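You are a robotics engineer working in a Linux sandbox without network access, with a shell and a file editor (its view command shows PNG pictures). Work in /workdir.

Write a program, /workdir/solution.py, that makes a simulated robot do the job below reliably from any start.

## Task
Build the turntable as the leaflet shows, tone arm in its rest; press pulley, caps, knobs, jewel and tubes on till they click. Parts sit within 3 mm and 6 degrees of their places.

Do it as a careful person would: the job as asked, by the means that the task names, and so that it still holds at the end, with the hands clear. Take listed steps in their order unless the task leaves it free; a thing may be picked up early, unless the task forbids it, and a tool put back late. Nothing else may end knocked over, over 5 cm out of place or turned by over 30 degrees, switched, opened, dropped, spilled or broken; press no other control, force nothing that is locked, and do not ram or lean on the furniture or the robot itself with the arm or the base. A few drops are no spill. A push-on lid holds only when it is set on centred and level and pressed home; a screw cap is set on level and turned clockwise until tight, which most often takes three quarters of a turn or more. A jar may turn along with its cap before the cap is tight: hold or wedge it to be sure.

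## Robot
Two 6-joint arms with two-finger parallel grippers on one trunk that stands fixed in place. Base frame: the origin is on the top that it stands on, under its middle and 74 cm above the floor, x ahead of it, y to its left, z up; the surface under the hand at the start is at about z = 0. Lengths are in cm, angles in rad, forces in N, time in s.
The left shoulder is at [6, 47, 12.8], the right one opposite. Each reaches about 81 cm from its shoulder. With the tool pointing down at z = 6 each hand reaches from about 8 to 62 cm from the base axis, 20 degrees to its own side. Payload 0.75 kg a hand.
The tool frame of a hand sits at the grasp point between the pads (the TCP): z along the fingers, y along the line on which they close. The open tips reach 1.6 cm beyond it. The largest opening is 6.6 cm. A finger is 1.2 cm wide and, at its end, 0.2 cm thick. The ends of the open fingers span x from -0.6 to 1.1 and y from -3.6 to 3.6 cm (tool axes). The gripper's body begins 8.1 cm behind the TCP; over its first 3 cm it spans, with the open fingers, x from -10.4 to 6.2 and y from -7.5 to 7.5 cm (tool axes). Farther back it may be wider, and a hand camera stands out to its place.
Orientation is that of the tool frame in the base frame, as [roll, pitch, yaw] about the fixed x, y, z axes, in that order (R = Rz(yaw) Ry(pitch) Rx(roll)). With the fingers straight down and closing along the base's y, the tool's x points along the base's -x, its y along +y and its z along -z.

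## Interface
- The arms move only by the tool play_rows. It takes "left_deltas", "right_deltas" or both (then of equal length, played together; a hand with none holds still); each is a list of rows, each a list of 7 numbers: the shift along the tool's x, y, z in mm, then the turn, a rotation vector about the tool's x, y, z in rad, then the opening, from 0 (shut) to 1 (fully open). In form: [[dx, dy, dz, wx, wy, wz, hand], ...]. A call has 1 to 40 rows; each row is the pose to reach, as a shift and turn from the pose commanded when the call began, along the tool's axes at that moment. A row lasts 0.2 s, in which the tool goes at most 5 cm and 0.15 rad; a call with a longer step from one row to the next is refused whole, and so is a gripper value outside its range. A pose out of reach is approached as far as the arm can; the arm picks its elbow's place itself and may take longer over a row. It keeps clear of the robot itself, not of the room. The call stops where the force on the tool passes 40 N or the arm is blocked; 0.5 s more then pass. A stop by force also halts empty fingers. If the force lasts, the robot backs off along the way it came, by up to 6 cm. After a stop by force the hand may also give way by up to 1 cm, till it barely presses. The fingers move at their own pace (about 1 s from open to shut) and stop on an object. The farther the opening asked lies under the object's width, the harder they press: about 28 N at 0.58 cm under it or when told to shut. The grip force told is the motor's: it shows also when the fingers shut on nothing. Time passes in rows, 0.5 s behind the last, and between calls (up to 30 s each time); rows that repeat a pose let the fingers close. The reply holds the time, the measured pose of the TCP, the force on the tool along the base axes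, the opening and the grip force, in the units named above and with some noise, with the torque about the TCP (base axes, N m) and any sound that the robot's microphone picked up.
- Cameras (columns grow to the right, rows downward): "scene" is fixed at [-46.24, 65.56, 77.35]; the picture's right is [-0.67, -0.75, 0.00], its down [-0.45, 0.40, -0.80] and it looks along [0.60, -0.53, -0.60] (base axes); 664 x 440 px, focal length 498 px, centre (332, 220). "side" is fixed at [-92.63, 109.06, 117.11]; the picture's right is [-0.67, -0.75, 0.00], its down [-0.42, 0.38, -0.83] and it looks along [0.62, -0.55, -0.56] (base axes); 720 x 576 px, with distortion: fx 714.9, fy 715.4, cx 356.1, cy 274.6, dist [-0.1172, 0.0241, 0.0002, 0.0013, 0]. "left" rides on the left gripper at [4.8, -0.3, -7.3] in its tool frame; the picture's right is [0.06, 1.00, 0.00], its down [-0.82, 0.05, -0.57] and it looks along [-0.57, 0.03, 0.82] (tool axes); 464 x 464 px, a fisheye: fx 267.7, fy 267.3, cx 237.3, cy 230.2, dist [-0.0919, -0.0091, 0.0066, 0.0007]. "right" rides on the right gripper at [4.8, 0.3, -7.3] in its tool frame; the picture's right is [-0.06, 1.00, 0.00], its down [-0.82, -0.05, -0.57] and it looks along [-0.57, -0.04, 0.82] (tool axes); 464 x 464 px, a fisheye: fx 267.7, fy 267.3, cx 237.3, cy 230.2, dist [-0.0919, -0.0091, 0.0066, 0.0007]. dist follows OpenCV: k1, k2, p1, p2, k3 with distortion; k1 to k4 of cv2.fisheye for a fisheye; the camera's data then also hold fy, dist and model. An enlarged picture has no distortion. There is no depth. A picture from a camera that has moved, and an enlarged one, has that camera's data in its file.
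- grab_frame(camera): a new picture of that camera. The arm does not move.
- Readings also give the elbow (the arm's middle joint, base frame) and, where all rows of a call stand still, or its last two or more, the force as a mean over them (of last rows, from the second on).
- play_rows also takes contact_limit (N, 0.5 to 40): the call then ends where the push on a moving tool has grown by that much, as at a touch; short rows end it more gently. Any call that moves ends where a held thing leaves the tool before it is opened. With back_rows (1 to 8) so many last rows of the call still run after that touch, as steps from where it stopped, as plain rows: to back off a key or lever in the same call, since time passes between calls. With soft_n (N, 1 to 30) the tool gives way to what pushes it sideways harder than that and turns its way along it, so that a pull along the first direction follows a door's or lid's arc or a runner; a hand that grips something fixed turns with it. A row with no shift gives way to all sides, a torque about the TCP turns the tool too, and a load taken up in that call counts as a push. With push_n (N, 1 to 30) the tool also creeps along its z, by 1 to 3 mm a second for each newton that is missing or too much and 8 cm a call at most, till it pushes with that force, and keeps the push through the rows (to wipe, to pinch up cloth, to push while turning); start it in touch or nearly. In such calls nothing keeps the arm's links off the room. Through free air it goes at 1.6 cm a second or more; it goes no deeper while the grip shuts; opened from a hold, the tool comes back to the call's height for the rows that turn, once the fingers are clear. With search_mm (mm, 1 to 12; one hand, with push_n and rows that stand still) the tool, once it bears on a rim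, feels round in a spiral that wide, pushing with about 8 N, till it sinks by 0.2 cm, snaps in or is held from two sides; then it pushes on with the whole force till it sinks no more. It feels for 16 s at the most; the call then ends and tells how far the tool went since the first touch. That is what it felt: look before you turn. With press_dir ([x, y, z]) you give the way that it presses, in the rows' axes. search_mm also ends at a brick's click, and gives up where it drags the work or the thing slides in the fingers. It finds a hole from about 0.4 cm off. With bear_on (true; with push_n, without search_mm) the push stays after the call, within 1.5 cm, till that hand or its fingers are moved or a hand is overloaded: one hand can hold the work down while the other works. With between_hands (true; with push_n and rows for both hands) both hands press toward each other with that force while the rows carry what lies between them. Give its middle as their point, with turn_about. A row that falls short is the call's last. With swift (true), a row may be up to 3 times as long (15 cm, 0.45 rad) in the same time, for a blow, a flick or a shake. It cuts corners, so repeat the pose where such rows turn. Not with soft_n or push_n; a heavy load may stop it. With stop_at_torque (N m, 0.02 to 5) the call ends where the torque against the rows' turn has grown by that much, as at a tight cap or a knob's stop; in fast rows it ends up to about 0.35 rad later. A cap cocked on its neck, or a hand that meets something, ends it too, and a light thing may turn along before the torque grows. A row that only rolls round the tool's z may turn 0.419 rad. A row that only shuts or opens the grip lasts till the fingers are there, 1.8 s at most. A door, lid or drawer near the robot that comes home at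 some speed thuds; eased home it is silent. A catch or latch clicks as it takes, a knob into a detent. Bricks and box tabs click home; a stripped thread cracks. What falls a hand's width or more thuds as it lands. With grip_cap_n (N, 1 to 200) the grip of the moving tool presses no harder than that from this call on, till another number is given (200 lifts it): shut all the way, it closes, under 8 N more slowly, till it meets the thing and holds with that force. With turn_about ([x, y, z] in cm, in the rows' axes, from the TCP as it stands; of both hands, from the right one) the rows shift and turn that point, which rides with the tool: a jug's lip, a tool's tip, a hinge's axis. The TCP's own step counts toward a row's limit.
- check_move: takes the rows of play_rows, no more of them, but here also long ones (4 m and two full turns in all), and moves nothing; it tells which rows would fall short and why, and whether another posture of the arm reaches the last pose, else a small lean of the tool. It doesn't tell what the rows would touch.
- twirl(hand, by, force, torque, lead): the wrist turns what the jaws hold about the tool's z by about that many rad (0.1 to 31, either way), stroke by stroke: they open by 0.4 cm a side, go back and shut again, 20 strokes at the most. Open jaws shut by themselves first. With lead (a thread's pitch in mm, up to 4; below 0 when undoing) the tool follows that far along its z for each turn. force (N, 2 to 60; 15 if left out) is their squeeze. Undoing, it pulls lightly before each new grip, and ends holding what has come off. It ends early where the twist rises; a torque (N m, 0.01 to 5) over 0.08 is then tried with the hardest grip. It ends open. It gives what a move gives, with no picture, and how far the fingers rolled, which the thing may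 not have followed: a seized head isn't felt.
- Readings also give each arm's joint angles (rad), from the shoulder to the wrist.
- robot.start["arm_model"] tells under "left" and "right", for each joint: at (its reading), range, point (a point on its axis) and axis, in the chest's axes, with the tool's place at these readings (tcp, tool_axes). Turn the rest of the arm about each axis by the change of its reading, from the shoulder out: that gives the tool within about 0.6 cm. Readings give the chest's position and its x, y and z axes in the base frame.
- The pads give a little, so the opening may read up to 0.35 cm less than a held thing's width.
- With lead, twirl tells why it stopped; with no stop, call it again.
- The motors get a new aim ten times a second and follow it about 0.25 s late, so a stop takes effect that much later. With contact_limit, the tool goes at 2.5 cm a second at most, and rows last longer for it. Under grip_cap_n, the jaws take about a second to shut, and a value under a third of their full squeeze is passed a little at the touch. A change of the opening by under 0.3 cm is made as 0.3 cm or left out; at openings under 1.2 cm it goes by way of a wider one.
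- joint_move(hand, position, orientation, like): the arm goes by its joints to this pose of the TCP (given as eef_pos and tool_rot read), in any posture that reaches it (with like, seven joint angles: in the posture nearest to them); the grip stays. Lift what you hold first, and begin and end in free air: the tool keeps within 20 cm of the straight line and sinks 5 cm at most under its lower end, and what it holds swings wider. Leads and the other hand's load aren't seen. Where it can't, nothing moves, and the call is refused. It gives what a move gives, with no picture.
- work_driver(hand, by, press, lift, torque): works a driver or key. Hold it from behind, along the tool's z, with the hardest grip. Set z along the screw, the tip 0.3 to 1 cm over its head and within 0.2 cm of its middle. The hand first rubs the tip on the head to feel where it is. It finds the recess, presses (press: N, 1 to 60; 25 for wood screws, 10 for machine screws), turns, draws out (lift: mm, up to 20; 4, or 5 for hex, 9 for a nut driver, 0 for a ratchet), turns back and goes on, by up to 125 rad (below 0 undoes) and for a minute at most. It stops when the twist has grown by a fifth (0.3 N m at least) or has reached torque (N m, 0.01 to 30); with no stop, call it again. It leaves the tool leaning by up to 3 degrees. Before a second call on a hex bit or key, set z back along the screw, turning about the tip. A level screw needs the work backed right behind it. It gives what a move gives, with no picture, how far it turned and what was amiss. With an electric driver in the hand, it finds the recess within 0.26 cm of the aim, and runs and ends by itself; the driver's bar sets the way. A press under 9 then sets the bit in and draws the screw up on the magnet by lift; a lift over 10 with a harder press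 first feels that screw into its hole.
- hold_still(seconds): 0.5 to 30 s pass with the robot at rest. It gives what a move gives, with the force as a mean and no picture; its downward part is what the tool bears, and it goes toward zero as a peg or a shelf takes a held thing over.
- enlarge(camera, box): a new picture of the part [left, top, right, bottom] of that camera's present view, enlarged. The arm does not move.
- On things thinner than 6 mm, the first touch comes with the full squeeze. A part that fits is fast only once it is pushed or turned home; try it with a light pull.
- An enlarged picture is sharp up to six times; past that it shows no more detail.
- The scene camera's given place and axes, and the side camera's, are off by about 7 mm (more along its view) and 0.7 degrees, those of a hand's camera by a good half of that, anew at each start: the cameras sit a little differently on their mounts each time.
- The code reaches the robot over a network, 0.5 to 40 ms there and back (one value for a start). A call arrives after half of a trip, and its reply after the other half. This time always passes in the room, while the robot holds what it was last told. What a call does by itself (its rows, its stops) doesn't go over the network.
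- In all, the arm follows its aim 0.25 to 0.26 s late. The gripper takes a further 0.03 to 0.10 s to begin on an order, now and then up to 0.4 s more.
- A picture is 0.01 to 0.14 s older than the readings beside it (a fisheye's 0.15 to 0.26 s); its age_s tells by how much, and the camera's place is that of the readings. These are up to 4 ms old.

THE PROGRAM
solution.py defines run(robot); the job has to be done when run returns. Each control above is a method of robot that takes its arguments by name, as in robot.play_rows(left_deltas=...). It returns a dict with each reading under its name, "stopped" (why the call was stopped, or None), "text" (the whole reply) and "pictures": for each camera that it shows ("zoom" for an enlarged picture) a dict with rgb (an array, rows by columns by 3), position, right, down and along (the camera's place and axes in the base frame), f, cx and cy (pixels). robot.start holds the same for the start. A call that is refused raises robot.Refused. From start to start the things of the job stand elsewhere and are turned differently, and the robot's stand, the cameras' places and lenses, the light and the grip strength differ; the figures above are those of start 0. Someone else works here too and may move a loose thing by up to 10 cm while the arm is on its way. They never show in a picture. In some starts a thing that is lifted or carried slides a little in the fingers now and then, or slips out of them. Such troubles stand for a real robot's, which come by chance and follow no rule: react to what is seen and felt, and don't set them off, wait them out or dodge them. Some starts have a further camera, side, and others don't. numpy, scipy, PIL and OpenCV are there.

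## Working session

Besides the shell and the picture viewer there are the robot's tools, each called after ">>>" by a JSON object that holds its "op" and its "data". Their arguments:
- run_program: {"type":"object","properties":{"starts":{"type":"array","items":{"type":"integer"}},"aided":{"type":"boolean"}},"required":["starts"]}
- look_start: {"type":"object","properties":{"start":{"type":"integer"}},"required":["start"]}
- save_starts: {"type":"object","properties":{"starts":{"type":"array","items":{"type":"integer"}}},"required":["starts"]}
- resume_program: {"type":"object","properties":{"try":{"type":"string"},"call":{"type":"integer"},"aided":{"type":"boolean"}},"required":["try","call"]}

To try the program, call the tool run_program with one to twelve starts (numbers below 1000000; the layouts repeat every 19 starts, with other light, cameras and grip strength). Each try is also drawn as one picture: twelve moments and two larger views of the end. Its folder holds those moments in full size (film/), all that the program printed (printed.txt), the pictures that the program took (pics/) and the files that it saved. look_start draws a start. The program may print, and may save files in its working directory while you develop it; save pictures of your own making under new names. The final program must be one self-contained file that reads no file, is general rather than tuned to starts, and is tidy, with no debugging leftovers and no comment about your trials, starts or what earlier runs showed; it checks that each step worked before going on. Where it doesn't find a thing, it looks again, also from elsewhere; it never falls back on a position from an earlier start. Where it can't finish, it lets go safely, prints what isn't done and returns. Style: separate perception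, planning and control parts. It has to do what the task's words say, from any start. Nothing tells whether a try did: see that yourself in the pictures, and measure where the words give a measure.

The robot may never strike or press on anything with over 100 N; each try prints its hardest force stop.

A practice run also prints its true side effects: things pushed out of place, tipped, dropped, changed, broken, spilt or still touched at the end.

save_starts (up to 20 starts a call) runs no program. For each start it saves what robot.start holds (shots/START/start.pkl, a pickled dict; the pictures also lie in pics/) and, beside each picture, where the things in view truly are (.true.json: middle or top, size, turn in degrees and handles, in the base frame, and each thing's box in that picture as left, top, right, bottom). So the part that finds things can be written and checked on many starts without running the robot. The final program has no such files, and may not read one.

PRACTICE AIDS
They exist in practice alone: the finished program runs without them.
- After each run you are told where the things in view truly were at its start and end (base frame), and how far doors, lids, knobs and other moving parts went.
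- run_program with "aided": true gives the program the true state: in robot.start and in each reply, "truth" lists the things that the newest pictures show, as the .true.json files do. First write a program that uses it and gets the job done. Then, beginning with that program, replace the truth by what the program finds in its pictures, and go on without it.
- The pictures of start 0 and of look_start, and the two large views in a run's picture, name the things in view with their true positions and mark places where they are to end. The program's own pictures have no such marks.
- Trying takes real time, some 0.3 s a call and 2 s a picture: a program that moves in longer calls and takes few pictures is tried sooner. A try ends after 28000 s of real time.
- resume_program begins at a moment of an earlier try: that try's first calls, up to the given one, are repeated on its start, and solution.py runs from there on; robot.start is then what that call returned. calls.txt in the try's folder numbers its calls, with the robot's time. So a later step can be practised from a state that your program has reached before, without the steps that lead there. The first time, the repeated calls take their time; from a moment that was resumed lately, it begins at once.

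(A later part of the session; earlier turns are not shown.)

```bash
cd /workdir && cat src/80_fitter.py src/90_run.py; cat dev/hooks.py dev/res.py dev/rl.py dev/build.sh dev/st.py
```

```text
# =============================================================================
# Control: taking the parts and fitting them
# =============================================================================

RECOGNISED = 0.42        # the score from which a part is believed to be where it was expected
HOME = 0.25              # a part that is nearer than this to its home is down
PUSHES = (6.0, 12.0, 17.0, 22.0, 26.0, 29.0, 32.0, 35.0, 38.0, 41.0)     # N; a push fit is tried with each in turn
FIRM = 32.0              # N, as measured; more than any push fit takes
AIM_OFFSETS = [(0, 0, 0)] * 3 + [(0.12, 0, 0), (-0.12, 0, 0), (0, 0.12, 0), (0, -0.12, 0)]


class Fitter:
    """Brings the parts to their seats one at a time, and checks each step."""

    def __init__(self, rig, scout):
        self.rig, self.scout, self.world = rig, scout, rig.world
        self.move = None            # the move under way
        self.in_doubt = None        # a part that may no longer be where it was last known to be
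        self.firm_presses = 0       # with which the part now due has been tried in vain

    def fit(self, seat):
        failures = collections.Counter()
        self.firm_presses = 0
        for _ in range(16):
            try:
                self.empty_hand()
                if seat in self.world.filled:
                    self.poke(seat, failures)
                else:
                    self.carry_out(self.choose(seat, failures))
                if self.world.is_done(seat) or self.firm_presses >= 3:
                    return
            except Trouble as trouble:
                print(f"{seat.kind.name}: {trouble}; trying again")
                failures[self.move and self.move.grip] += 1
        raise Defeat(f"the {seat.kind.name} could not be fitted")

    def choose(self, seat, failures):
        """The next move towards filling a seat. Missing parts are looked for first."""
        if self.in_doubt is not None:
            self.scout.find_again(self.in_doubt.kind, self.in_doubt.centre)
            self.in_doubt = None
        if not any(part.kind is seat.kind for part in self.world.loose):
            self.scout.find_again(seat.kind, self.world.plinth[:3, 3])
        move = next_move(self.world, seat, self.rig.in_reach, failures)
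        if move is None:
            missing = seat.kind in self.world.missing()
            raise Defeat(f"the {seat.kind.name} " + ("is not to be found" if missing else "cannot be reached"))
        return move

    def carry_out(self, move):
        self.move = move
        if self.pick(move):
            self.insert(move) if move.seat else self.put_down(move, move.place)
        self.move = None

    def empty_hand(self):
        """Leaves the hand empty and in free air, if a move has been broken off."""
        if self.move is None:
            return
        arm = self.rig.arms[self.move.grip.side]
        if arm.holds:
            self.put_down(self.move, self.move.pick)
        else:
            if arm.load:
                self.in_doubt = Part(arm.load.kind, arm.pose @ arm.load.pose)
            arm.set_jaws(self.move.grip.opening)
            arm.reach(raised(arm.side, arm.pose, arm.pose[2, 3] + 4.0), free=False)
        self.move = None

    def pick(self, move):
        """Looks at the part from just above, and takes it if it lies as was planned for."""
        part, side, kind = move.part, move.grip.side, move.part.kind
        arm = self.rig.use(side)
        arm.jaws = move.grip.opening / FULL_OPENING
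        rise = apply(part.pose, kind.points)[:, 2].max() - apply(move.pick, PINCH)[2] + 2.2
        self.rig.travel(side, joints_for(side, raised(side, move.pick, move.pick[2, 3] + rise)))
        view = self.rig.look(side)
        closeup = Closeup(view, view.picture, self.scout.in_view(view, part))
        sighting = closeup.refine(closeup.try_out(kind, part.pose[:3, :3], part.centre, part.level, 1.5)[1])
        self.world.loose.remove(part)
        self.in_doubt = part
        if sighting.score < RECOGNISED:
            return False
        held = inverse(move.pick) @ part.pose
        goal = sighting.part.pose @ inverse(held)
        gap = self.rig.obstacles(side).gap(joints_for(side, goal), Hull(arm.opening))
        if np.linalg.norm(sighting.part.centre - part.centre) > 1.0 or gap < 0.1:
            self.world.loose.append(sighting.part)
            self.in_doubt = None
            return False
        move.pick = goal
        arm.reach(*[raised(side, goal, goal[2, 3] + height) for height in (rise - 1.0, 1.0, 0.0)], speed=1.5)
        arm.settle(goal, 0.12, 0.1)
        if arm.pose[2, 3] > goal[2, 3] + 0.4:
            raise Trouble("the fingers came down on something")
        actual = inverse(arm.pose) @ sighting.part.pose
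        arm.grasp(Part(kind, shifted(actual, (held - actual)[:3, 3] * [0, 1, 0])), move.grip.hold.width)
        self.in_doubt = None
        return True

    def look_at_load(self, arm):
        """Learns how the part sits in the fingers. Returns the view."""
        view = self.rig.look(arm.side)
        held, fit = sight_held(view, arm.load)
        if fit.support > 0.25:
            arm.load.pose = held
        return view

    def put_down(self, move, tool):
        """Sets the held part down where it would rest with the tool at this pose."""
        arm, kind = self.rig.arms[move.grip.side], move.part.kind
        level = Part(kind, tool @ inverse(move.grip.tool(kind))).level
        self.rig.travel(arm.side, joints_for(arm.side, shifted(tool, 1.5 * UP)))
        self.look_at_load(arm)
        part = Part(kind, settled(kind, tool @ arm.load.pose))
        part.pose = resting(kind, part.pose[:3, :3], np.array([*part.centre[:2], level]))
        way = Approach(part.pose, arm.load, arm.pose)
        arm.reach(way.tool(0.5), speed=0.8)
        for depth in (0.0, 0.15):
            if way.height(arm.pose) > 0.03:
                arm.reach(way.tool(-depth), speed=0.4, free=False)
        self.world.loose.append(Part(kind, way.home))
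        self.let_go(arm)

    def let_go(self, arm):
        """Opens the fingers and draws them up clear of the part."""
        top = apply(arm.pose @ arm.load.pose, arm.load.kind.points)[:, 2].max()
        arm.set_jaws(min(arm.load_width + 0.8, FULL_OPENING))
        arm.reach(raised(arm.side, arm.pose, arm.pose[2, 3] + top - apply(arm.pose, PINCH)[2] + 2.5), free=False)

    def insert(self, move):
        arm, seat = self.rig.arms[move.grip.side], move.seat
        depth = seat.mouth - seat.height
        hover = raised(arm.side, move.place, move.place[2, 3] + depth + 1.2)
        self.rig.travel(arm.side, joints_for(arm.side, hover))
        self.rig.listen()
        self.firm_presses = 0
        for offset in AIM_OFFSETS:
            plinth = self.sight_plinth_at(self.look_at_load(arm), seat)
            way = Approach(shifted(plinth @ seat.pose, offset), arm.load, arm.pose)
            arm.reach(way.tool(depth + 0.4), speed=0.8)
            arm.settle(way.tool(depth + 0.4), 0.06, 0.2)
            if self.slide_down(arm, way, depth, HOME + 0.2 * seat.clicks):
                break
            arm.relax()
            arm.reach(raised(arm.side, arm.pose, hover[2, 3]), hover, speed=1.0, free=False)
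        else:
            raise Trouble("it does not go onto its seat")
        pushes = PUSHES[1:5] if seat.kind is TUBE else PUSHES[:3] if seat.clicks else (4.0,)
        self.press_home(arm, way.tool(0.0), way.held[:3, 3], pushes)
        self.world.filled.append(seat)
        self.let_go(arm)
        self.check_fitted(seat, self.rig.look(arm.side))

    def sight_plinth_at(self, view, seat):
        """The plinth's pose as it shows about a seat."""
        arm = self.rig.arms[view.side]
        screens = [view.hand, (arm.load.solids if arm.load else [], inverse(arm.model.camera))]
        plinth, fit = sight_seat(view, self.world.turntable(), self.world.plinth, seat, screens)
        if fit.support < 0.3 or np.linalg.norm((plinth @ seat.pose - self.world.plinth @ seat.pose)[:2, 3]) > 1.3:
            arm.reach(raised(arm.side, arm.pose, 26.0))
            self.scout.check_plinth(self.rig.look(arm.side), screens)
            raise Trouble("the plinth is not where it was")
        return plinth

    def slide_down(self, arm, way, depth, near):
        """Lowers the part step by step, and jiggles it if it sticks once it has entered.
        Returns whether it came `near` its home."""
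        stuck = 0
        while (height := way.height(arm.pose)) > near:
            entered = height < depth - 0.35
            if stuck > (3 if entered else 1):
                return False
            if stuck:
                arm.press(way.tool(height - 0.1), way.foot(arm.pose), 2.0 + 2.0 * stuck, wiggle=1.5 * entered)
            else:
                step = min(height, 1.2 if entered else height - depth + 0.55)
                arm.reach(way.tool(height - step), speed=0.8 if entered else 0.25, free=False)
            if np.linalg.norm((way.foot(arm.pose) - way.home[:3, 3])[:2]) > 0.6:
                return False
            gained = height - way.height(arm.pose)
            stuck = 0 if gained > (0.25 if stuck else step - 0.25) else stuck + 1
        return True

    def press_home(self, arm, tool, point, pushes):
        """Pushes down at a point of the tool's frame, harder and harder till there is a click, the tool sinks
        past where it should end, or the push is firm. Returns whether it came to a firm push."""
        try:
            for push in pushes:
                sunk = tool[2, 3] - arm.pose[2, 3]
                if self.rig.clicked or sunk > 0.6 or (push > 20.0 and arm.force > FIRM):
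                    break
                arm.press(shifted(tool, -sunk * UP), apply(arm.pose, point), push)
        except Trouble:
            if arm.aim_known:
                raise
            return True
        firm = arm.force > FIRM
        arm.relax()
        return firm

    def poke(self, seat, failures):
        """Presses a fitted part home with the shut fingertips."""
        part = Part(seat.kind, self.world.plinth @ seat.pose)
        choice = Planner(self.world, part, self.rig.in_reach, failures).best_poke()
        if choice is None:
            raise Defeat(f"the {seat.kind.name} cannot be pressed on")
        poke, poised = choice
        failures[poke] += 1
        arm = self.rig.use(poke.side)
        arm.jaws = 0.0
        self.rig.travel(arm.side, joints_for(arm.side, raised(arm.side, poised, poised[2, 3] + 1.0)))
        poised = self.sight_plinth_at(self.rig.look(arm.side), seat) @ inverse(self.world.plinth) @ poised
        arm.reach(poised, speed=0.6)
        arm.settle(poised, 0.06, 0.15)
        touching = shifted(poised, -poke.POISE * UP)
        arm.reach(touching, speed=0.3, free=False)
        firm = self.press_home(arm, touching, np.array([TIP_X, 0.0, TIP_Z]), PUSHES)
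        arm.reach(raised(arm.side, arm.pose, poised[2, 3] + 2.0), speed=1.0, free=False)
        self.check_fitted(seat)
        self.firm_presses += firm

    def check_fitted(self, seat, view=None):
        """Makes sure that a part is home: by its click, or else by sight, in case of doubt from several sides.
        If it is not, it counts as loose again."""
        if seat.clicks and self.rig.clicked:
            self.world.clicked.append(seat)
            return
        home, found = Part(seat.kind, self.world.plinth @ seat.pose), None
        for view, picture in itertools.chain([(view, view.picture)] if view else [], self.scout.close_looks(home)):
            step = sight_fitted(view, picture, self.world, seat)
            if step is not None and step[2] < 0.55 and np.linalg.norm(step[3:]) < min(0.1, 0.6 / seat.kind.extent):
                return
            found = found if step is None else step
        self.world.vacate(seat)
        if found is None:
            self.in_doubt = home
        else:
            self.world.loose.append(Part(seat.kind, nudged(home.pose, found)))
        raise Trouble("it is not in its place")

    def stand_down(self):
        """Sets down whatever is still held, and parks the working arm."""
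        for _ in range(3):
            try:
                self.empty_hand()
                return self.rig.use(None)
            except Trouble as trouble:
                print(f"While clearing the hands: {trouble}")


def run(robot):
    world = World()
    rig = Rig(robot, world)
    scout = Scout(rig)
    fitter = Fitter(rig, scout)
    try:
        rig.begin()
        scout.survey()
        for seat in STEPS:
            fitter.fit(seat)
    except (Trouble, Defeat) as trouble:
        print(f"Stopped: {trouble}.")
    fitter.stand_down()
    undone = [seat.kind.name + " (on, but not heard to click)" * (seat in world.filled)
              for seat in STEPS if not world.is_done(seat)]
    print("Not done: " + ", ".join(undone) if undone else "The turntable is built.")


# ---- development hooks (never in the final program)
import pickle, time, traceback, base64, zlib
LOG=[]; CALLS=[]; DEV={}; RESUME=None
OUT=[]
def print(*a,**k): OUT.append(' '.join(map(str,a)))
def say(*a): print(*[np.round(x,2).tolist() if isinstance(x,(np.ndarray,float,np.floating)) else x for x in a])
def pack(c):
    c=dict(c); c['png']=cv2.imencode('.png',np.asarray(c.pop('rgb'))[...,::-1])[1]; return c
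def hook(owner,name):
    def deco(f):
        old=owner[name] if isinstance(owner,dict) else getattr(owner,name)
        new=lambda *a,**k: f(old,*a,**k)
        owner.__setitem__(name,new) if isinstance(owner,dict) else setattr(owner,name,new)
    return deco
@hook(Picture,'__init__')
def _(old,self,data): old(self,data); self.data=data
def vdump(view):
    if not hasattr(view,'dump'): view.dump=dict(h=view.side,q=view.read,op=view.opening,c=pack(view.picture.data),nominal=view.model.nominal_camera)
    return dict(view=view.dump,errors=view.model.errors.copy())
def wdump(w): return dict(plinth=w.plinth,stand=w.stand.corners,table=w.table,loose=[(p.kind.name,p.pose.copy()) for p in w.loose],filled=[STEPS.index(s) for s in w.filled])
def log(what,view=None,**k): LOG.append(dict(what=what,n=len(CALLS),step=DEV.get('step'),world=wdump(DEV['rig'].world),**(vdump(view) if view else {}),**k))
class Counting:
    def __init__(self,robot): self._r=robot
    def __getattr__(self,name):
        f=getattr(self._r,name)
        if name in('start','Refused') or not callable(f): return f
        def g(**k):
            c=dict(name=name,step=DEV.get('step'),phase=DEV.get('phase')); CALLS.append(c); r=f(**k)
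            if name in('play_rows','joint_move'):
                c.update({x:r.get(x) for x in('time_s','stopped','heard')})
                if r['stopped'] or r.get('heard') not in(None,'snap'): say('   !',len(CALLS),c['phase'],(r['stopped'] or '')[:90],r.get('heard'))
                if 'short' in r['text']: say('   ! short',len(CALLS),c['phase'],r['text'][max(0,r['text'].index('short')-80):][:200].replace('\n',' | '))
            if name=='check_move': c['text']=r['text']
            return r
        return g
@hook(Arm,'jump')
def _(old,self,q):
    if self.aim is not None: say('   jump',self.side,len(CALLS),np.degrees(self.aim-self.read))
    old(self,q)
@hook(Rig,'__init__')
def _(old,self,robot,world): DEV['rig']=self; old(self,robot,world)
@hook(Arm,'note')
def _(old,self,r):
    old(self,r); s=self.side
    if CALLS: CALLS[-1].update(side=s,aim=None if self.aim is None else self.aim.copy(),read=self.read,op=self.opening,F=r[s+'_contact_force'],T=r[s+'_wrist_torque'],grip=r[s+'_grip_force'])
@hook(Rig,'look')
def _(old,self,side):
    v=old(self,side); a=self.arms[side]; log('look',v,phase=DEV.get('phase'),load=a.load and (a.load.kind.name,a.load.pose.copy())); return v
@hook(Rig,'zoom')
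def _(old,self,view,point,radius):
    p=old(self,view,point,radius); log('zoom',view,zoom=pack(p.data),point=point,radius=radius); return p
def phased(cls,name):
    @hook(cls,name)
    def _(old,*a,**k):
        was=DEV.get('phase'); DEV['phase']=name
        try: return old(*a,**k)
        finally: DEV['phase']=was
for n in('pick','put_down','insert','poke','slide_down','press_home','check_fitted','empty_hand','let_go'): phased(Fitter,n)
for n in('search','calibrate','search_deck'): phased(Scout,n)
def snapshot(f):
    r=f.rig; return dict(world=wdump(r.world),working=r.working,arms={s:dict(nominal=a.model.nominal_camera,errors=a.model.errors.copy(),aim=a.aim.copy(),jaws=a.jaws,trim=a.trim.copy(),known=a.aim_known) for s,a in r.arms.items()})
@hook(Fitter,'fit')
def _(old,self,seat):
    i=DEV['step']=STEPS.index(seat)
    if self.world.is_done(seat): return
    if i>=DEV.get('until',99): raise Defeat('dev stop')
    log('step',state=snapshot(self)); say(i,seat.kind.name,'call',len(CALLS)); return old(self,seat)
@hook(Fitter,'choose')
def _(old,self,*a):
    t=time.process_time(); m=old(self,*a); say(' move',m.part.kind.name if m.part.kind is not STEPS[DEV['step']].kind else '',m.grip.side,m.grip.hold.spin,m.grip.tilt,'up' if m.part.pose[2,2]>.7 else 'DOWN' if m.part.pose[2,2]<-.7 else 'ly','seat' if m.seat else 'relay',m.part.centre,'cost',m.cost,'cpu',round(time.process_time()-t)); log('move',kind=m.part.kind.name,pose=m.part.pose.copy(),pick=m.pick,place=m.place); return m
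@hook(Closeup,'refine')
def _(old,self,part):
    s=old(self,part)
    if DEV.get('phase')=='pick': say(' hover',s.score,s.part.centre)
    return s
@hook(globals(),'sight_held')
def _(old,view,load):
    g,f=old(view,load); d=difference(g,load.pose); say(' held',f.support,d[:3],np.degrees(d[3:]).round(0)); return g,f
@hook(globals(),'fit_edges')
def _(old,*a,**k): f=old(*a,**k); DEV.setdefault('fits',[]).append(f.support); del DEV['fits'][:-9]; return f
@hook(globals(),'showing_through')
def _(old,*a): DEV['thru']=r=old(*a); return r
@hook(globals(),'sight_fitted')
def _(old,view,pic,world,seat):
    d=old(view,pic,world,seat); n=len(np.arange(0.0, seat.mouth - seat.height + 0.4, 0.8)); say(' after',max(DEV['fits'][-n:]),DEV['thru'],*(('NONE',) if d is None else (d[:3],np.degrees(d[3:]).round(0)))); return d
@hook(Fitter,'slide_down')
def _(old,self,arm,way,*a):
    k=len(CALLS); off=lambda q: way.foot(tool_pose(arm.side,arm.model.true_joints(q)))-way.home[:3,3]
    try: return old(self,arm,way,*a)
    finally: say(' down',off(CALLS[k-1]['read']),[round(float(off(c['read'])[2]),2) for c in CALLS[k:] if 'read' in c],off(arm.read)[:2]); DEV['way']=way
@hook(Fitter,'press_home')
def _(old,self,arm,tool,point,pushes):
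    k=len(CALLS); off=lambda q: apply(tool_pose(arm.side,arm.model.true_joints(q)),point)-apply(tool,point)
    try: return old(self,arm,tool,point,pushes)
    finally: say(' press',*[' '.join([','.join(str(int(x)) for x in c['F']),'('+','.join(str(int(round(100*x))) for x in off(c['read']))+')',c['heard'] or '']) for c in CALLS[k-1:] if 'read' in c],'CLICK' if self.rig.clicked else '')
@hook(Planner,'best_poke')
def _(old,self):
    r=old(self); say(' poke',r and r[0]); return r
for nm in('survey','find_again','search_deck'):
  @hook(Scout,nm)
  def _(old,self,*a,nm=nm,**k):
    n=len(CALLS); m=[x.name for x in self.world.missing()]; r=old(self,*a,**k); say(' search',nm,m if len(m)<5 else len(m),'->',[x.name for x in self.world.missing()],'calls',len(CALLS)-n); return r
@hook(Scout,'believe')
def _(old,self,S):
    r=old(self,S)
    if DEV.get('step') is not None: say('  believe',r,*[f'{s.part.kind.name} {s.part.pose[2,2]:.0f} {s.part.centre.round(1).tolist()} e{s.edges:.2f} c{s.colours:.2f} g{s.ground:.2f}={s.score:.2f};' for s in sorted(S,key=lambda s:-s.score)[:3]])
    return r
@hook(Arm,'play')
def _(old,self,aims):
    try: old(self,aims)
    finally: CALLS[-1]['aim2']=self.aim.copy()
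@hook(globals(),'run')
def _(old,robot):
    try:
        if RESUME:
            S=pickle.loads(zlib.decompress(base64.b64decode(RESUME))); KN={k.name:k for k in KINDS}; CALLS.extend(dict(name='old',step=None) for _ in range(S['n']))
            def begin(rig):
                W,d=rig.world,S['world']; W.plinth=d['plinth']; W.stand=Block(d['stand']); W.table=d['table']; W.loose=[Part(KN[n],p) for n,p in d['loose']]; W.filled=[STEPS[i] for i in d['filled']]; W.clicked=[s for s in W.filled if STEPS.index(s) not in S.get('unclicked',())]; rig.working=S['working']
                for s,a in rig.arms.items():
                    d=S['arms'][s]; a.model.nominal_camera=d['nominal']; a.model.set(d['errors']); a.aim,a.jaws,a.trim,a.aim_known=d['aim'],d['jaws'],d['trim'],d['known']
            robot.start.setdefault('pictures',{})
            for s in SIDES: robot.start['pictures'].setdefault(s,dict(position=[0,0,0],right=[1,0,0],down=[0,1,0],along=[0,0,1]))
            Rig.begin=begin; Scout.survey=lambda self: self.last_view.update({s:self.rig.look(s) for s in SIDES})
        old(Counting(robot))
    except Exception: print(traceback.format_exc()[-900:])
    log('end'); pickle.dump(LOG,open('log.pkl','wb')); pickle.dump(CALLS,open('calls.pkl','wb'))
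    open('dev.txt','w').write('\n'.join(OUT)+'\n'); import sys; sys.stdout.write(OUT[-1][:150])
# res.py run start step [until] [call=N] : builds solution.py that resumes at the beginning of that step,
# or (call=N) at the look numbered N within it with the world as logged then; prints the call number
import sys,pickle,base64,zlib,os
opt=dict(a.split('=') for a in sys.argv if '=' in a); A=[int(a) for a in sys.argv[1:] if '=' not in a]
run,s,step=A[:3]; D=f'/workdir/runs/{run:03d}_start{s}/'; L=pickle.load(open(D+'log.pkl','rb'))
l=[l for l in L if l['what']=='step' and l['step']==step][0]; S=dict(l['state'],n=l['n'])
if 'call' in opt:
    n=S['n']=int(opt['call']); C=pickle.load(open(D+'calls.pkl','rb'))[:n]; S['world']=[l for l in L if l['n']<=n][-1]['world']; S['unclicked']=[step]
    for c in C[l['n']:]:
        if 'aim2' in c: S['arms'][c['side']].update(aim=c['aim2'],jaws=c['op']/6.6); S['working']=c['side']
open('/tmp/resume.py','w').write("RESUME=%r\n"%base64.b64encode(zlib.compress(pickle.dumps(S))).decode()+(f"DEV['until']={A[3]}\n" if len(A)>3 else ''))
os.system('/workdir/dev/build.sh dev/hooks.py /tmp/resume.py '+opt.get('extra','')); print(f'{run:03d}_start{s}',S['n'])
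exec(open('/workdir/dev/sv.py').read())
KN={k.name:k for k in KINDS}
def load_log(run,s): return pickle.load(open(f'/workdir/runs/{run:03d}_start{s}/log.pkl','rb'))
def mkworld(d):
    W=World(); W.plinth=d['plinth']; W.stand=Block(d['stand']); W.table=d['table']; W.loose=[Part(KN[n],p) for n,p in d['loose']]; W.filled=[STEPS[i] for i in d['filled']]; return W
_vc={}
def mkview(l):
    d=l['view']
    if id(d) not in _vc:
        m=ArmModel(d['h'],d['nominal']); _vc[id(d)]=(d,View(m,d['q'],d['op'],load_pic(d['c'])))
    v=_vc[id(d)][1]; v.model.set(l['errors']); return v
def scenery(v,W,without=None):
    o=SIDES[v.side=='left']; return W.furniture()+BASE_PLATES+W.things(without)+whole_arm(o,parking(o))+arm_links(v.side,v.model.true_joints(v.read))[:2]
def mkclose(l):
    v=mkview(l); W=mkworld(l['world']); return Closeup(v,load_pic(l['zoom']),scenery(v,W)),W
def tdist(s,name,c):
    L=[np.array(t['centre'])-c for t in truths.load(s%19) if name in t['name']]
    return min(L,key=np.linalg.norm) if L else None
#!/bin/bash
# build.sh [extra files...] : concatenates src (and extras) into solution.py
cd /workdir; cat src/*.py "$@" > solution.py; python3 -c "import ast;ast.parse(open('solution.py').read())"
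import re,sys,glob,ast,numpy as np,collections
runs=sys.argv[1:]; rows=[]; after=collections.defaultdict(list); hov=collections.defaultdict(list); held=collections.defaultdict(list)
for r in runs:
  for f in sorted(glob.glob(f'/workdir/runs/{r}_start*/dev.txt')):
    for line in open(f):
        m=re.match(r'(\d+) (.*) call',line)
        if m: name=m[2]
        if line.startswith(' move'): mv=' '.join(line.split()[1:4])
        if line.startswith(' down'):
            a,b,c=[ast.literal_eval(x) for x in re.findall(r'\[.*?\]',line)]; rows.append((f.split('/')[-2],name,mv,a,b,c))
        if line.startswith(' after'):
            a,b=[ast.literal_eval(x) for x in re.findall(r'\[.*?\]',line)[:2]]; after[name].append((float(line.split()[1]),a[2],np.hypot(*b[:2])))
        if line.startswith(' hover'): hov[name].append(float(line.split()[1]))
        if line.startswith(' held'): held[name].append(float(line.split()[1]))
e=np.array([np.hypot(*r[3][:2]) for r in rows]); print('n',len(e),'start miss pct',np.percentile(e,[50,90,97,100]).round(2),'end',np.percentile([np.hypot(*r[5]) for r in rows],[50,90,97,100]).round(2))
for r in rows:
    h=[r[3][2]]+r[4]
    if any(a-b<0.2 for a,b in zip(h,h[1:])) or np.hypot(*r[5])>0.3: print(*r)
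for k,v in after.items():
    v=np.array(v); print(k.ljust(14),'after',np.sort(v[:,0])[:4],'dz',np.sort(v[:,1])[[0,-2,-1]],'tilt',np.sort(v[:,2])[-2:].round(),'hover',np.sort(hov[k])[:3],'held',np.sort(held[k])[:3])
```

```bash
cd /workdir && dev/build.sh dev/hooks.py && wc -l solution.py
```

```text
2696 solution.py
```

>>> {"op": "run_program", "data": {"starts": [13,14,15,16,17,18,5,9]}}

```text
start 13: the program ran to its end; ended at 1480 s after 635 calls; force stops 0; side effects: none; picture: runs/019_start13/film.png
truly, at the start (base frame, cm): turntable plinth middle [22.1, 5.3, 5.5], turned 101.0 degrees; motor middle [1.6, 20.6, 2.3], turned -151.0 degrees; idler wheel middle [19.0, 32.9, 0.5], turned 161.0 degrees; thrust bearing middle [42.2, 51.7, 0.6], turned 45.0 degrees; drive drum middle [26.5, 53.3, 1.3], turned 121.0 degrees; platter middle [39.2, 36.3, 1.9], turned 98.0 degrees; counterweight middle [40.2, -2.1, 0.7], turned -44.0 degrees; arm rest middle [34.5, -33.8, 2.9], turned -158.0 degrees; arm pillar middle [27.1, -51.3, 2.9], turned 133.0 degrees; capacitor middle [26.9, -36.6, 1.9], turned -137.0 degrees; tone arm middle [47.3, -20.7, 1.6], turned -173.0 degrees; motor pulley middle [22.8, -21.7, 0.7], turned 13.0 degrees; idler cap middle [34.3, -23.5, 0.6], turned 129.0 degrees; spindle cap middle [9.8, -19.8, 0.7], turned 113.0 degrees; lamp jewel middle [19.6, -40.9, 0.7], turned -128.0 degrees; plain knob middle [27.0, -20.0, 0.9], turned -118.0 degrees
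truly, at the end (base frame, cm): turntable plinth middle [22.1, 5.3, 5.5], turned 101.0 degrees; motor middle [24.1, -7.4, 4.5], turned -110.0 degrees; idler wheel middle [21.8, -6.1, 6.5], turned 141.0 degrees; thrust bearing middle [23.0, -1.7, 5.2], turned -51.0 degrees; drive drum middle [23.0, -1.6, 7.0], turned 41.0 degrees; platter middle [23.0, -1.6, 8.1], turned 48.0 degrees; counterweight middle [40.2, -2.1, 0.7], turned -44.0 degrees; arm rest middle [24.3, 12.1, 7.5], turned -79.0 degrees; arm pillar middle [15.5, 10.3, 7.5], turned -139.0 degrees; capacitor middle [13.2, 4.8, 6.5], turned -81.0 degrees; tone arm middle [20.9, 11.3, 10.1], turned 101.0 degrees; motor pulley middle [24.1, -7.4, 6.5], turned 68.0 degrees; idler cap middle [21.8, -6.1, 7.5], turned -177.0 degrees; spindle cap middle [22.9, -1.7, 10.9], turned 94.0 degrees; lamp jewel middle [30.6, 8.8, 5.5], turned 63.0 degrees; plain knob middle [27.5, 20.4, 5.7], turned -92.0 degrees
Not done: counterweight

start 14: the program ran to its end; ended at 1195 s after 420 calls; force stops 0; side effects: none; picture: runs/019_start14/film.png
truly, at the start (base frame, cm): turntable plinth middle [31.7, -2.1, 5.5], turned -89.0 degrees; motor middle [23.3, 18.4, 2.3], turned -179.0 degrees; idler wheel middle [14.3, 5.5, 0.5], turned -17.0 degrees; thrust bearing middle [32.3, 18.7, 0.6], turned 39.0 degrees; drive drum middle [28.4, 34.8, 1.3], turned -30.0 degrees; platter middle [48.2, 39.0, 1.9], turned 82.0 degrees; counterweight middle [32.5, -23.4, 0.7], turned 154.0 degrees; arm rest middle [43.0, -26.9, 2.9], turned -3.0 degrees; arm pillar middle [47.6, -13.8, 2.9], turned -141.0 degrees; capacitor middle [26.9, -58.2, 1.9], turned -158.0 degrees; tone arm middle [9.9,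 -17.1, 1.6], turned 143.0 degrees; motor pulley middle [32.3, -29.5, 0.7], turned -8.0 degrees; idler cap middle [34.9, -52.9, 0.6], turned 2.0 degrees; spindle cap middle [42.6, -42.6, 0.7], turned -36.0 degrees; lamp jewel middle [4.7, -28.9, 0.7], turned 126.0 degrees; plain knob middle [30.3, -34.7, 0.9], turned -175.0 degrees
truly, at the end (base frame, cm): turntable plinth middle [31.7, -2.1, 5.5], turned -89.0 degrees; motor middle [32.0, 10.7, 4.5], turned -178.0 degrees; idler wheel middle [34.0, 9.1, 6.5], turned -16.0 degrees; thrust bearing middle [32.0, 4.9, 5.2], turned 27.0 degrees; drive drum middle [32.1, 4.8, 7.1], turned -74.0 degrees; platter middle [48.2, 39.0, 1.9], turned 82.0 degrees; counterweight middle [32.5, -23.4, 0.7], turned 154.0 degrees; arm rest middle [43.0, -26.9, 2.9], turned -3.0 degrees; arm pillar middle [47.6, -13.8, 2.9], turned -141.0 degrees; capacitor middle [40.6, -3.1, 6.5], turned -83.0 degrees; tone arm middle [9.9, -17.1, 1.6], turned 143.0 degrees; motor pulley middle [32.0, 10.7, 6.5], turned 15.0 degrees; idler cap middle [33.9, 9.0, 7.5], turned 89.0 degrees; spindle cap middle [42.6, -42.6, 0.7], turned -36.0 degrees; lamp jewel middle [22.8, -4.1, 5.5], turned 125.0 degrees; plain knob middle [28.2, -16.0, 5.7], turned -144.0 degrees
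Not done: tube, platter, spindle cap, arm rest, arm pillar, tone arm, counterweight

start 15: the program ran to its end; ended at 741 s after 301 calls; force stops 0; side effects: none; picture: runs/019_start15/film.png
truly, at the start (base frame, cm): turntable plinth middle [30.7, -12.9, 5.5], turned 92.0 degrees; motor middle [2.9, 25.9, 2.3], turned 86.0 degrees; idler wheel middle [13.5, 5.2, 0.5], turned -79.0 degrees; thrust bearing middle [27.5, 36.7, 0.6], turned -47.0 degrees; drive drum middle [13.4, 16.1, 1.3], turned 117.0 degrees; platter middle [38.8, 21.1, 1.9], turned -12.0 degrees; counterweight middle [21.7, -40.8, 0.7], turned -88.0 degrees; arm rest middle [45.8, -29.1, 2.9], turned -42.0 degrees; arm pillar middle [33.5, -56.2, 2.9], turned -6.0 degrees; capacitor middle [42.8, -64.7, 1.9], turned -170.0 degrees; tone arm middle [33.6, -35.0, 1.6], turned -88.0 degrees; motor pulley middle [32.0, -41.1, 0.7], turned -46.0 degrees; idler cap middle [26.8, -40.7, 0.6], turned -77.0 degrees; spindle cap middle [27.4, -54.6, 0.7], turned 123.0 degrees; lamp jewel middle [18.8, -45.9, 0.7], turned 52.0 degrees; plain knob middle [34.7, -49.3, 0.9], turned 173.0 degrees
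truly, at the end (base frame, cm): turntable plinth middle [30.7, -12.9, 5.5], turned 92.0 degrees; motor middle [30.6, -25.8, 4.5], turned -3.0 degrees; idler wheel middle [28.7, -24.1, 6.5], turned -87.0 degrees; thrust bearing middle [30.4, -20.0, 5.2], turned -45.0 degrees; drive drum middle [30.5, -20.0, 7.1], turned 74.0 degrees; platter middle [38.8, 21.1, 1.9], turned -12.0 degrees; counterweight middle [21.7, -40.8, 0.7], turned -88.0 degrees; arm rest middle [45.8, -29.1, 2.9], turned -42.0 degrees; arm pillar middle [33.5, -56.2, 2.9], turned -6.0 degrees; capacitor middle [42.8, -64.7, 1.9], turned -170.0 degrees; tone arm middle [33.6, -35.0, 1.6], turned -88.0 degrees; motor pulley middle [30.6, -25.8, 6.5], turned -62.0 degrees; idler cap middle [28.7, -24.1, 7.5], turned -1.0 degrees; spindle cap middle [27.4, -54.6, 0.7], turned 123.0 degrees; lamp jewel middle [18.8, -45.9, 0.7], turned 52.0 degrees; plain knob middle [34.7, -49.3, 0.9], turned 173.0 degrees
Not done: lamp jewel, knob, knob, knob, capacitor, tube, tube, tube, platter, spindle cap, arm rest, arm pillar, tone arm, counterweight

start 16: the program ran to its end; ended at 345 s after 107 calls; force stops 0; side effects: none; picture: runs/019_start16/film.png
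truly, at the start (base frame, cm): turntable plinth middle [29.8, -5.7, 5.5], turned 10.0 degrees; motor middle [43.6, 15.0, 2.3], turned 168.0 degrees; idler wheel middle [23.0, 29.8, 0.5], turned 167.0 degrees; thrust bearing middle [19.8, 38.6, 0.6], turned 82.0 degrees; drive drum middle [40.4, 27.2, 1.3], turned -107.0 degrees; platter middle [38.4, 45.6, 1.9], turned -162.0 degrees; counterweight middle [10.1, -35.0, 0.7], turned 123.0 degrees; arm rest middle [33.9, -55.1, 2.9], turned 112.0 degrees; arm pillar middle [5.3, -12.1, 2.9], turned -112.0 degrees; capacitor middle [30.2, -34.1, 1.9], turned -80.0 degrees; tone arm middle [32.3, -23.9, 1.6], turned -92.0 degrees; motor pulley middle [40.2, -27.9, 0.7], turned 68.0 degrees; idler cap middle [49.3, -25.4, 0.6], turned -145.0 degrees; spindle cap middle [53.9, -37.5, 0.7], turned -104.0 degrees; lamp jewel middle [17.9, -26.0, 0.7], turned 89.0 degrees; plain knob middle [29.2, -44.1, 0.9], turned -92.0 degrees
truly, at the end (base frame, cm): turntable plinth middle [29.8, -5.7, 5.5], turned 10.0 degrees; motor middle [43.6, 15.0, 2.3], turned 168.0 degrees; idler wheel middle [23.0, 29.8, 0.5], turned 167.0 degrees; thrust bearing middle [19.8, 38.6, 0.6], turned 82.0 degrees; drive drum middle [40.4, 27.2, 1.3], turned -107.0 degrees; platter middle [38.4, 45.6, 1.9], turned -162.0 degrees; counterweight middle [10.1, -35.0, 0.7], turned 123.0 degrees; arm rest middle [33.9, -55.1, 2.9], turned 112.0 degrees; arm pillar middle [5.3, -12.1, 2.9], turned -112.0 degrees; capacitor middle [30.2, -34.1, 1.9], turned -80.0 degrees; tone arm middle [32.3, -23.9, 1.6], turned -92.0 degrees; motor pulley middle [40.2, -27.9, 0.7], turned 68.0 degrees; idler cap middle [49.3, -25.4, 0.6], turned -145.0 degrees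; spindle cap middle [53.9, -37.5, 0.7], turned -104.0 degrees; lamp jewel middle [17.9, -26.0, 0.7], turned 89.0 degrees; plain knob middle [29.2, -44.1, 0.9], turned -92.0 degrees
Not done: motor, motor pulley, idler wheel, thrust bearing, drive drum, idler cap, lamp jewel, knob, knob, knob, capacitor, tube, tube, tube, platter,

start 17: the program ran to its end; ended at 1103 s after 543 calls; force stops 0; side effects: none; picture: runs/019_start17/film.png
truly, at the start (base frame, cm): turntable plinth middle [31.7, 7.5, 5.5], turned -95.0 degrees; motor middle [12.1, 22.2, 2.3], turned -43.0 degrees; idler wheel middle [40.3, 56.9, 0.5], turned 82.0 degrees; thrust bearing middle [14.1, 62.2, 0.6], turned -171.0 degrees; drive drum middle [22.2, 36.2, 1.3], turned 59.0 degrees; platter middle [38.6, 39.2, 1.9], turned -86.0 degrees; counterweight middle [19.4, -40.3, 0.7], turned 48.0 degrees; arm rest middle [36.9, -33.2, 2.9], turned -143.0 degrees; arm pillar middle [14.9, -34.2, 2.9], turned 102.0 degrees; capacitor middle [58.4, -22.9, 1.9], turned -48.0 degrees; tone arm middle [36.8, -17.2, 1.6], turned -96.0 degrees; motor pulley middle [24.6, -41.6, 0.7], turned 45.0 degrees; idler cap middle [11.6, -7.3, 0.6], turned -166.0 degrees; spindle cap middle [51.7, -16.7, 0.7], turned 45.0 degrees; lamp jewel middle [44.0, -32.6, 0.7], turned -40.0 degrees; plain knob middle [50.6, -39.3, 0.9], turned 111.0 degrees
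truly, at the end (base frame, cm): turntable plinth middle [31.6, 7.4, 5.5], turned -96.0 degrees; motor middle [33.4, 20.0, 4.5], turned -34.0 degrees; idler wheel middle [35.1, 18.2, 6.5], turned -13.0 degrees; thrust bearing middle [32.9, 14.3, 5.2], turned 49.0 degrees; drive drum middle [32.8, 14.3, 7.0], turned 9.0 degrees; platter middle [32.8, 14.3, 8.1], turned -125.0 degrees; counterweight middle [39.8, 0.5, 11.0], turned -139.0 degrees; arm rest middle [27.5, 1.5, 7.5], turned -95.0 degrees; arm pillar middle [36.5, 0.7, 7.5], turned -23.0 degrees; capacitor middle [40.2, 5.4, 6.5], turned -23.0 degrees; tone arm middle [31.0, 1.1, 10.1], turned -94.0 degrees; motor pulley middle [33.4, 20.0, 6.5], turned 100.0 degrees; idler cap middle [35.2, 18.2, 7.5], turned -170.0 degrees; spindle cap middle [32.8, 14.3, 10.8], turned -170.0 degrees; lamp jewel middle [22.5, 6.5, 5.5], turned -91.0 degrees; plain knob middle [22.1, -5.5, 5.7], turned 170.0 degrees
The turntable is built.

start 18: the program ran to its end; ended at 1289 s after 647 calls; force stops 0; side effects: none; picture: runs/019_start18/film.png
truly, at the start (base frame, cm): turntable plinth middle [32.0, 8.0, 5.5], turned -90.0 degrees; motor middle [23.2, 38.4, 2.3], turned 164.0 degrees; idler wheel middle [24.8, 57.2, 0.5], turned 166.0 degrees; thrust bearing middle [18.5, 44.2, 0.6], turned 64.0 degrees; drive drum middle [15.6, 18.6, 1.3], turned 78.0 degrees; platter middle [44.4, 41.6, 1.9], turned -93.0 degrees; counterweight middle [10.6, -30.6, 0.7], turned -37.0 degrees; arm rest middle [36.0, -12.8, 2.9], turned -5.0 degrees; arm pillar middle [22.2, -12.5, 2.9], turned 78.0 degrees; capacitor middle [16.7, -29.8, 1.9], turned -21.0 degrees; tone arm middle [43.0, -20.9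, 1.6], turned -15.0 degrees; motor pulley middle [27.5, -29.2, 0.7], turned 32.0 degrees; idler cap middle [21.5, -23.8, 0.6], turned -120.0 degrees; spindle cap middle [34.0, -38.5, 0.7], turned -175.0 degrees; lamp jewel middle [55.2, -18.6, 0.7], turned 12.0 degrees; plain knob middle [25.7, -38.1, 0.9], turned 53.0 degrees
truly, at the end (base frame, cm): turntable plinth middle [32.0, 8.0, 5.5], turned -90.0 degrees; motor middle [32.4, 20.8, 4.5], turned 133.0 degrees; idler wheel middle [34.4, 19.1, 6.5], turned 60.0 degrees; thrust bearing middle [32.5, 15.0, 5.2], turned 18.0 degrees; drive drum middle [32.5, 15.0, 7.0], turned 31.0 degrees; platter middle [32.5, 15.0, 8.1], turned -123.0 degrees; counterweight middle [40.8, 1.7, 11.0], turned 88.0 degrees; arm rest middle [28.5, 1.8, 7.5], turned 90.0 degrees; arm pillar middle [37.4, 1.8, 7.5], turned 75.0 degrees; capacitor middle [40.8, 6.7, 6.5], turned -80.0 degrees; tone arm middle [31.9, 1.8, 10.1], turned -90.0 degrees; motor pulley middle [32.4, 20.8, 6.5], turned 73.0 degrees; idler cap middle [34.4, 19.1, 7.5], turned -136.0 degrees; spindle cap middle [32.5, 15.0, 10.9], turned -103.0 degrees; lamp jewel middle [23.0, 6.2, 5.5], turned -5.0 degrees; plain knob middle [28.2, -5.8, 5.7], turned 82.0 degrees
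The turntable is built.

start 5: the program ran to its end; ended at 1179 s after 619 calls; force stops 0; side effects: none; picture: runs/019_start5/film.png
truly, at the start (base frame, cm): turntable plinth middle [31.7, -4.7, 5.5], turned -160.0 degrees; motor middle [8.3, 34.5, 2.3], turned -125.0 degrees; idler wheel middle [27.0, 43.7, 0.5], turned -177.0 degrees; thrust bearing middle [15.7, 22.9, 0.6], turned -32.0 degrees; drive drum middle [42.2, 45.4, 1.3], turned 101.0 degrees; platter middle [34.7, 26.2, 1.9], turned -82.0 degrees; counterweight middle [33.5, -43.6, 0.7], turned -118.0 degrees; arm rest middle [26.4, -49.7, 2.9], turned 9.0 degrees; arm pillar middle [27.7, -56.2, 2.9], turned -79.0 degrees; capacitor middle [33.0, -32.3, 1.9], turned 84.0 degrees; tone arm middle [33.5, -23.8, 1.6], turned -90.0 degrees; motor pulley middle [20.8, -43.2, 0.7], turned -142.0 degrees; idler cap middle [21.8, -54.8, 0.6], turned -118.0 degrees; spindle cap middle [31.3, -27.7, 0.7], turned -153.0 degrees; lamp jewel middle [40.8, -41.5, 0.7], turned 120.0 degrees; plain knob middle [45.7, -32.6, 0.9], turned -56.0 degrees
truly, at the end (base frame, cm): turntable plinth middle [31.7, -4.7, 5.5], turned -160.0 degrees; motor middle [43.8, -0.9, 4.5], turned 44.0 degrees; idler wheel middle [43.0, -3.3, 6.5], turned -85.0 degrees; thrust bearing middle [38.5, -2.8, 5.2], turned -29.0 degrees; drive drum middle [38.5, -2.8, 7.0], turned 45.0 degrees; platter middle [38.4, -2.8, 8.1], turned -108.0 degrees; counterweight middle [28.9, -15.0, 11.0], turned -25.0 degrees; arm rest middle [24.7, -3.4, 7.5], turned 19.0 degrees; arm pillar middle [27.7, -11.9, 7.5], turned 20.0 degrees; capacitor middle [33.5, -13.4, 6.5], turned 102.0 degrees; tone arm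 middle [25.8, -6.7, 10.1], turned -159.0 degrees; motor pulley middle [43.9, -0.9, 6.6], turned 101.0 degrees; idler cap middle [43.0, -3.2, 7.5], turned 100.0 degrees; spindle cap middle [38.4, -2.8, 10.8], turned 135.0 degrees; lamp jewel middle [27.0, 3.2, 5.5], turned -171.0 degrees; plain knob middle [17.4, -5.7, 5.7], turned 7.0 degrees
Not done: motor pulley (on, but not heard to click)

start 9: the program ran to its end; ended at 1649 s after 688 calls; force stops 0; side effects: none; picture: runs/019_start9/film.png
truly, at the start (base frame, cm): turntable plinth middle [25.0, 12.6, 5.5], turned 4.0 degrees; motor middle [16.8, 39.0, 2.3], turned 169.0 degrees; idler wheel middle [15.3, 29.4, 0.5], turned 91.0 degrees; thrust bearing middle [27.5, 46.7, 0.6], turned -12.0 degrees; drive drum middle [20.3, 55.6, 1.3], turned -80.0 degrees; platter middle [43.3, 46.8, 1.9], turned -120.0 degrees; counterweight middle [32.8, -12.1, 0.7], turned -49.0 degrees; arm rest middle [47.0, -32.6, 2.9], turned 75.0 degrees; arm pillar middle [19.0, -10.9, 2.9], turned 36.0 degrees; capacitor middle [23.7, -46.1, 1.9], turned 169.0 degrees; tone arm middle [25.3, -33.4, 1.6], turned 142.0 degrees; motor pulley middle [43.8, -27.1, 0.7], turned 23.0 degrees; idler cap middle [49.5, -41.3, 0.6], turned -133.0 degrees; spindle cap middle [48.4, 4.1, 0.7], turned -44.0 degrees; lamp jewel middle [39.7, -29.9, 0.7], turned -178.0 degrees; plain knob middle [13.1, -5.0, 0.9], turned -157.0 degrees
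truly, at the end (base frame, cm): turntable plinth middle [25.0, 12.6, 5.5], turned 4.0 degrees; motor middle [12.1, 12.2, 4.5], turned 113.0 degrees; idler wheel middle [13.6, 14.3, 6.5], turned -9.0 degrees; thrust bearing middle [17.9, 12.6, 5.2], turned -68.0 degrees; drive drum middle [17.9, 12.6, 7.0], turned -166.0 degrees; platter middle [18.0, 12.6, 8.1], turned 169.0 degrees; counterweight middle [32.8, -12.1, 0.7], turned -49.0 degrees; arm rest middle [47.0, -32.6, 2.9], turned 75.0 degrees; arm pillar middle [19.0, -10.9, 2.9], turned 36.0 degrees; capacitor middle [25.5, 21.5, 6.5], turned -95.0 degrees; tone arm middle [25.3, -33.4, 1.6], turned 142.0 degrees; motor pulley middle [12.1, 12.2, 6.5], turned 60.0 degrees; idler cap middle [13.7, 14.3, 7.5], turned -88.0 degrees; spindle cap middle [17.9, 12.6, 10.9], turned -69.0 degrees; lamp jewel middle [27.4, 3.7, 5.5], turned 158.0 degrees; plain knob middle [39.0, 9.8, 5.7], turned -137.0 degrees
Not done: arm rest, arm pillar, tone arm, counterweight
```

```bash
cd /workdir; for s in 13 14 15 16 5 9; do echo "=== $s"; grep -nE "trying|  !|jump|search|Stopped|Traceback|Error" runs/019_start$s/dev.txt | cut -c1-220 | head -30; echo ...; tail -8 runs/019_start$s/dev.txt | cut -c1-250; done
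```

```text
=== 13
1: search survey 20 -> [] calls 64
129:   jump right 473 [0.21, -1.22, -0.99, 0.1, 0.41, -0.57]
149: search find_again ['counterweight'] -> [] calls 4
153: search find_again ['counterweight'] -> [] calls 4
157: search find_again ['counterweight'] -> [] calls 4
161: search find_again ['counterweight'] -> [] calls 4
165: search find_again ['counterweight'] -> [] calls 4
169: search find_again ['counterweight'] -> [] calls 4
173: search find_again ['counterweight'] -> [] calls 4
177: search find_again ['counterweight'] -> [] calls 4
181: search find_again ['counterweight'] -> [] calls 4
185: search find_again ['counterweight'] -> [] calls 4
189: search find_again ['counterweight'] -> [] calls 4
193: search find_again ['counterweight'] -> [] calls 4
197: search find_again ['counterweight'] -> [] calls 4
201: search find_again ['counterweight'] -> [] calls 4
205: search find_again ['counterweight'] -> [] calls 4
208:Stopped: the counterweight could not be fitted.
...
 move  left 0 12 up seat [40.0, -2.08, 0.65] cost 1.35 cpu 4
 hover 0.36 [39.89, -2.09, 0.69]
  believe True counterweight 1 [40.0, -2.0, 0.6] e0.44 c0.95 g0.87=0.63; counterweight -1 [40.0, -2.0, 0.6] e0.32 c0.95 g0.87=0.54; thrust bearing 1 [40.0, -1.9, 0.6] e0.18 c0.95 g0.81=0.40;
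 search find_again ['counterweight'] -> [] calls 4
 move  left 0 12 up seat [39.96, -2.04, 0.65] cost 1.34 cpu 4
 hover 0.35 [39.9, -2.07, 0.66]
Stopped: the counterweight could not be fitted.
Not done: counterweight
=== 14
1: search survey 20 -> [] calls 64
5:   ! 79 insert stopped in row 6 (left hand): the held thing left the tool; the commanded pose is now the  None
6:motor: the left hand does not hold the part; trying again
7:   jump left 82 [-0.0, -0.46, -0.63, -0.02, 0.08, 0.01]
9: search find_again ['motor'] -> [] calls 5
12:   ! 92 insert stopped in row 6 (left hand): the held thing left the tool; the commanded pose is now the  None
13:motor: the left hand does not hold the part; trying again
14:   jump left 95 [-0.05, -0.65, -0.46, -0.17, -0.16, 0.12]
16: search find_again ['motor'] -> [] calls 5
57: search find_again ['idler cap'] -> [] calls 3
116:Stopped: the tube cannot be reached.
...
 move  left 0 50 ly seat [5.93, 17.16, 1.09] cost 3.52 cpu 40
 hover 0.58 [6.23, 17.4, 1.03]
 held 0.52 [0.08, 0.02, 0.01] [-0.0, 1.0, 0.0]
 down [-0.05, -0.0, 0.93] [0.53, 0.15] [0.01, 0.01]
 press 0,3,3 (1,1,15)  6,-11,15 (-2,1,10)  7,-12,18 (-4,4,1) snap -1,-1,0 (-6,2,3)  CLICK
13 tube call 419
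Stopped: the tube cannot be reached.
Not done: tube, platter, spindle cap, arm rest, arm pillar, tone arm, counterweight
=== 15
1: search survey 20 -> [] calls 78
25: search find_again ['idler wheel'] -> [] calls 4
61:Stopped: the lamp jewel cannot be reached.
...
 move  right 0 0 up seat [26.49, -41.05, 0.52] cost 1.62 cpu 16
 hover 0.77 [26.52, -41.16, 0.53]
 held 0.47 [-0.1, -0.08, -0.03] [-0.0, -0.0, -0.0]
 down [-0.02, 0.01, 1.02] [0.15] [-0.04, 0.05]
 press 1,1,3 (-4,5,15)  0,2,5 (-1,4,4)  0,0,12 (-1,5,0)  2,4,15 (1,7,-11) snap -1,0,0 (1,7,-9)  CLICK
6 lamp jewel call 300
Stopped: the lamp jewel cannot be reached.
Not done: lamp jewel, knob, knob, knob, capacitor, tube, tube, tube, platter, spindle cap, arm rest, arm pillar, tone arm, counterweight
=== 16
1:Stopped: no clear way for the right arm.
...
Stopped: no clear way for the right arm.
Not done: motor, motor pulley, idler wheel, thrust bearing, drive drum, idler cap, lamp jewel, knob, knob, knob, capacitor, tube, tube, tube, platter, spindle cap, arm rest, arm pillar, tone arm, counterweight
=== 5
1: search survey 20 -> [] calls 56
57:   jump right 275 [0.22, -1.04, -0.87, -0.01, 0.63, -0.07]
145:   ! 558 insert stopped in row 7 (right hand): the held thing left the tool; the commanded pose is now the None
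146:arm pillar: the right hand does not hold the part; trying again
147:   jump right 561 [-0.0, -0.6, -0.43, -0.05, -0.04, -0.09]
149: search find_again ['arm pillar'] -> [] calls 5
...
19 counterweight call 602
 move  right 0 0 up seat [32.87, -44.03, 0.63] cost 1.06 cpu 0
 hover 0.63 [32.83, -43.97, 0.65]
 held 0.59 [-0.09, -0.0, -0.05] [-0.0, -0.0, -0.0]
 down [-0.06, -0.03, 1.83] [1.03, 0.18] [0.11, 0.13]
 press 2,1,5 (11,13,18)  0,0,5 (11,13,16)  -1,-1,0 (11,9,16)  
 after 0.44 0.1 [0.02, 0.01, 0.51] [-1.0, 0.0, -0.0]
Not done: motor pulley (on, but not heard to click)
=== 9
1: search survey 20 -> ['arm rest'] calls 123
134: search search_deck ['arm rest'] -> ['arm rest'] calls 20
137: search search_deck ['arm rest'] -> ['arm rest'] calls 22
143: search search_deck ['arm rest'] -> ['arm rest'] calls 20
144: search find_again ['arm rest'] -> ['arm rest'] calls 137
145:Stopped: the arm rest is not to be found.
...
  believe False tube 0 [8.4, 16.3, 1.1] e0.04 c0.50 g0.95=0.17; tube 0 [8.5, 16.1, 1.1] e0.01 c0.64 g0.92=0.08; tube 0 [8.6, 16.3, 1.1] e0.01 c0.36 g0.89=0.07;
  believe False arm rest 1 [47.5, -32.2, 2.9] e0.33 c0.69 g0.92=0.51; tube 0 [46.1, -31.7, 1.1] e0.16 c0.54 g0.83=0.32; arm rest -1 [46.7, -32.2, 2.9] e0.11 c1.00 g0.83=0.31;
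  believe False arm rest 0 [22.8, 19.2, 10.0] e0.19 c0.98 g0.52=0.38; arm rest -1 [23.1, 19.1, 11.7] e0.20 c0.90 g0.44=0.37; arm rest 0 [23.3, 18.9, 9.8] e0.17 c0.98 g0.47=0.35;
  believe False arm rest -1 [39.4, 6.0, 7.5] e0.25 c0.50 g0.85=0.39; arm rest -1 [39.1, 6.2, 7.5] e0.23 c0.50 g0.86=0.38; arm rest -1 [39.6, 6.1, 7.5] e0.20 c0.50 g0.81=0.35;
 search search_deck ['arm rest'] -> ['arm rest'] calls 20
 search find_again ['arm rest'] -> ['arm rest'] calls 137
Stopped: the arm rest is not to be found.
Not done: arm rest, arm pillar, tone arm, counterweight
```

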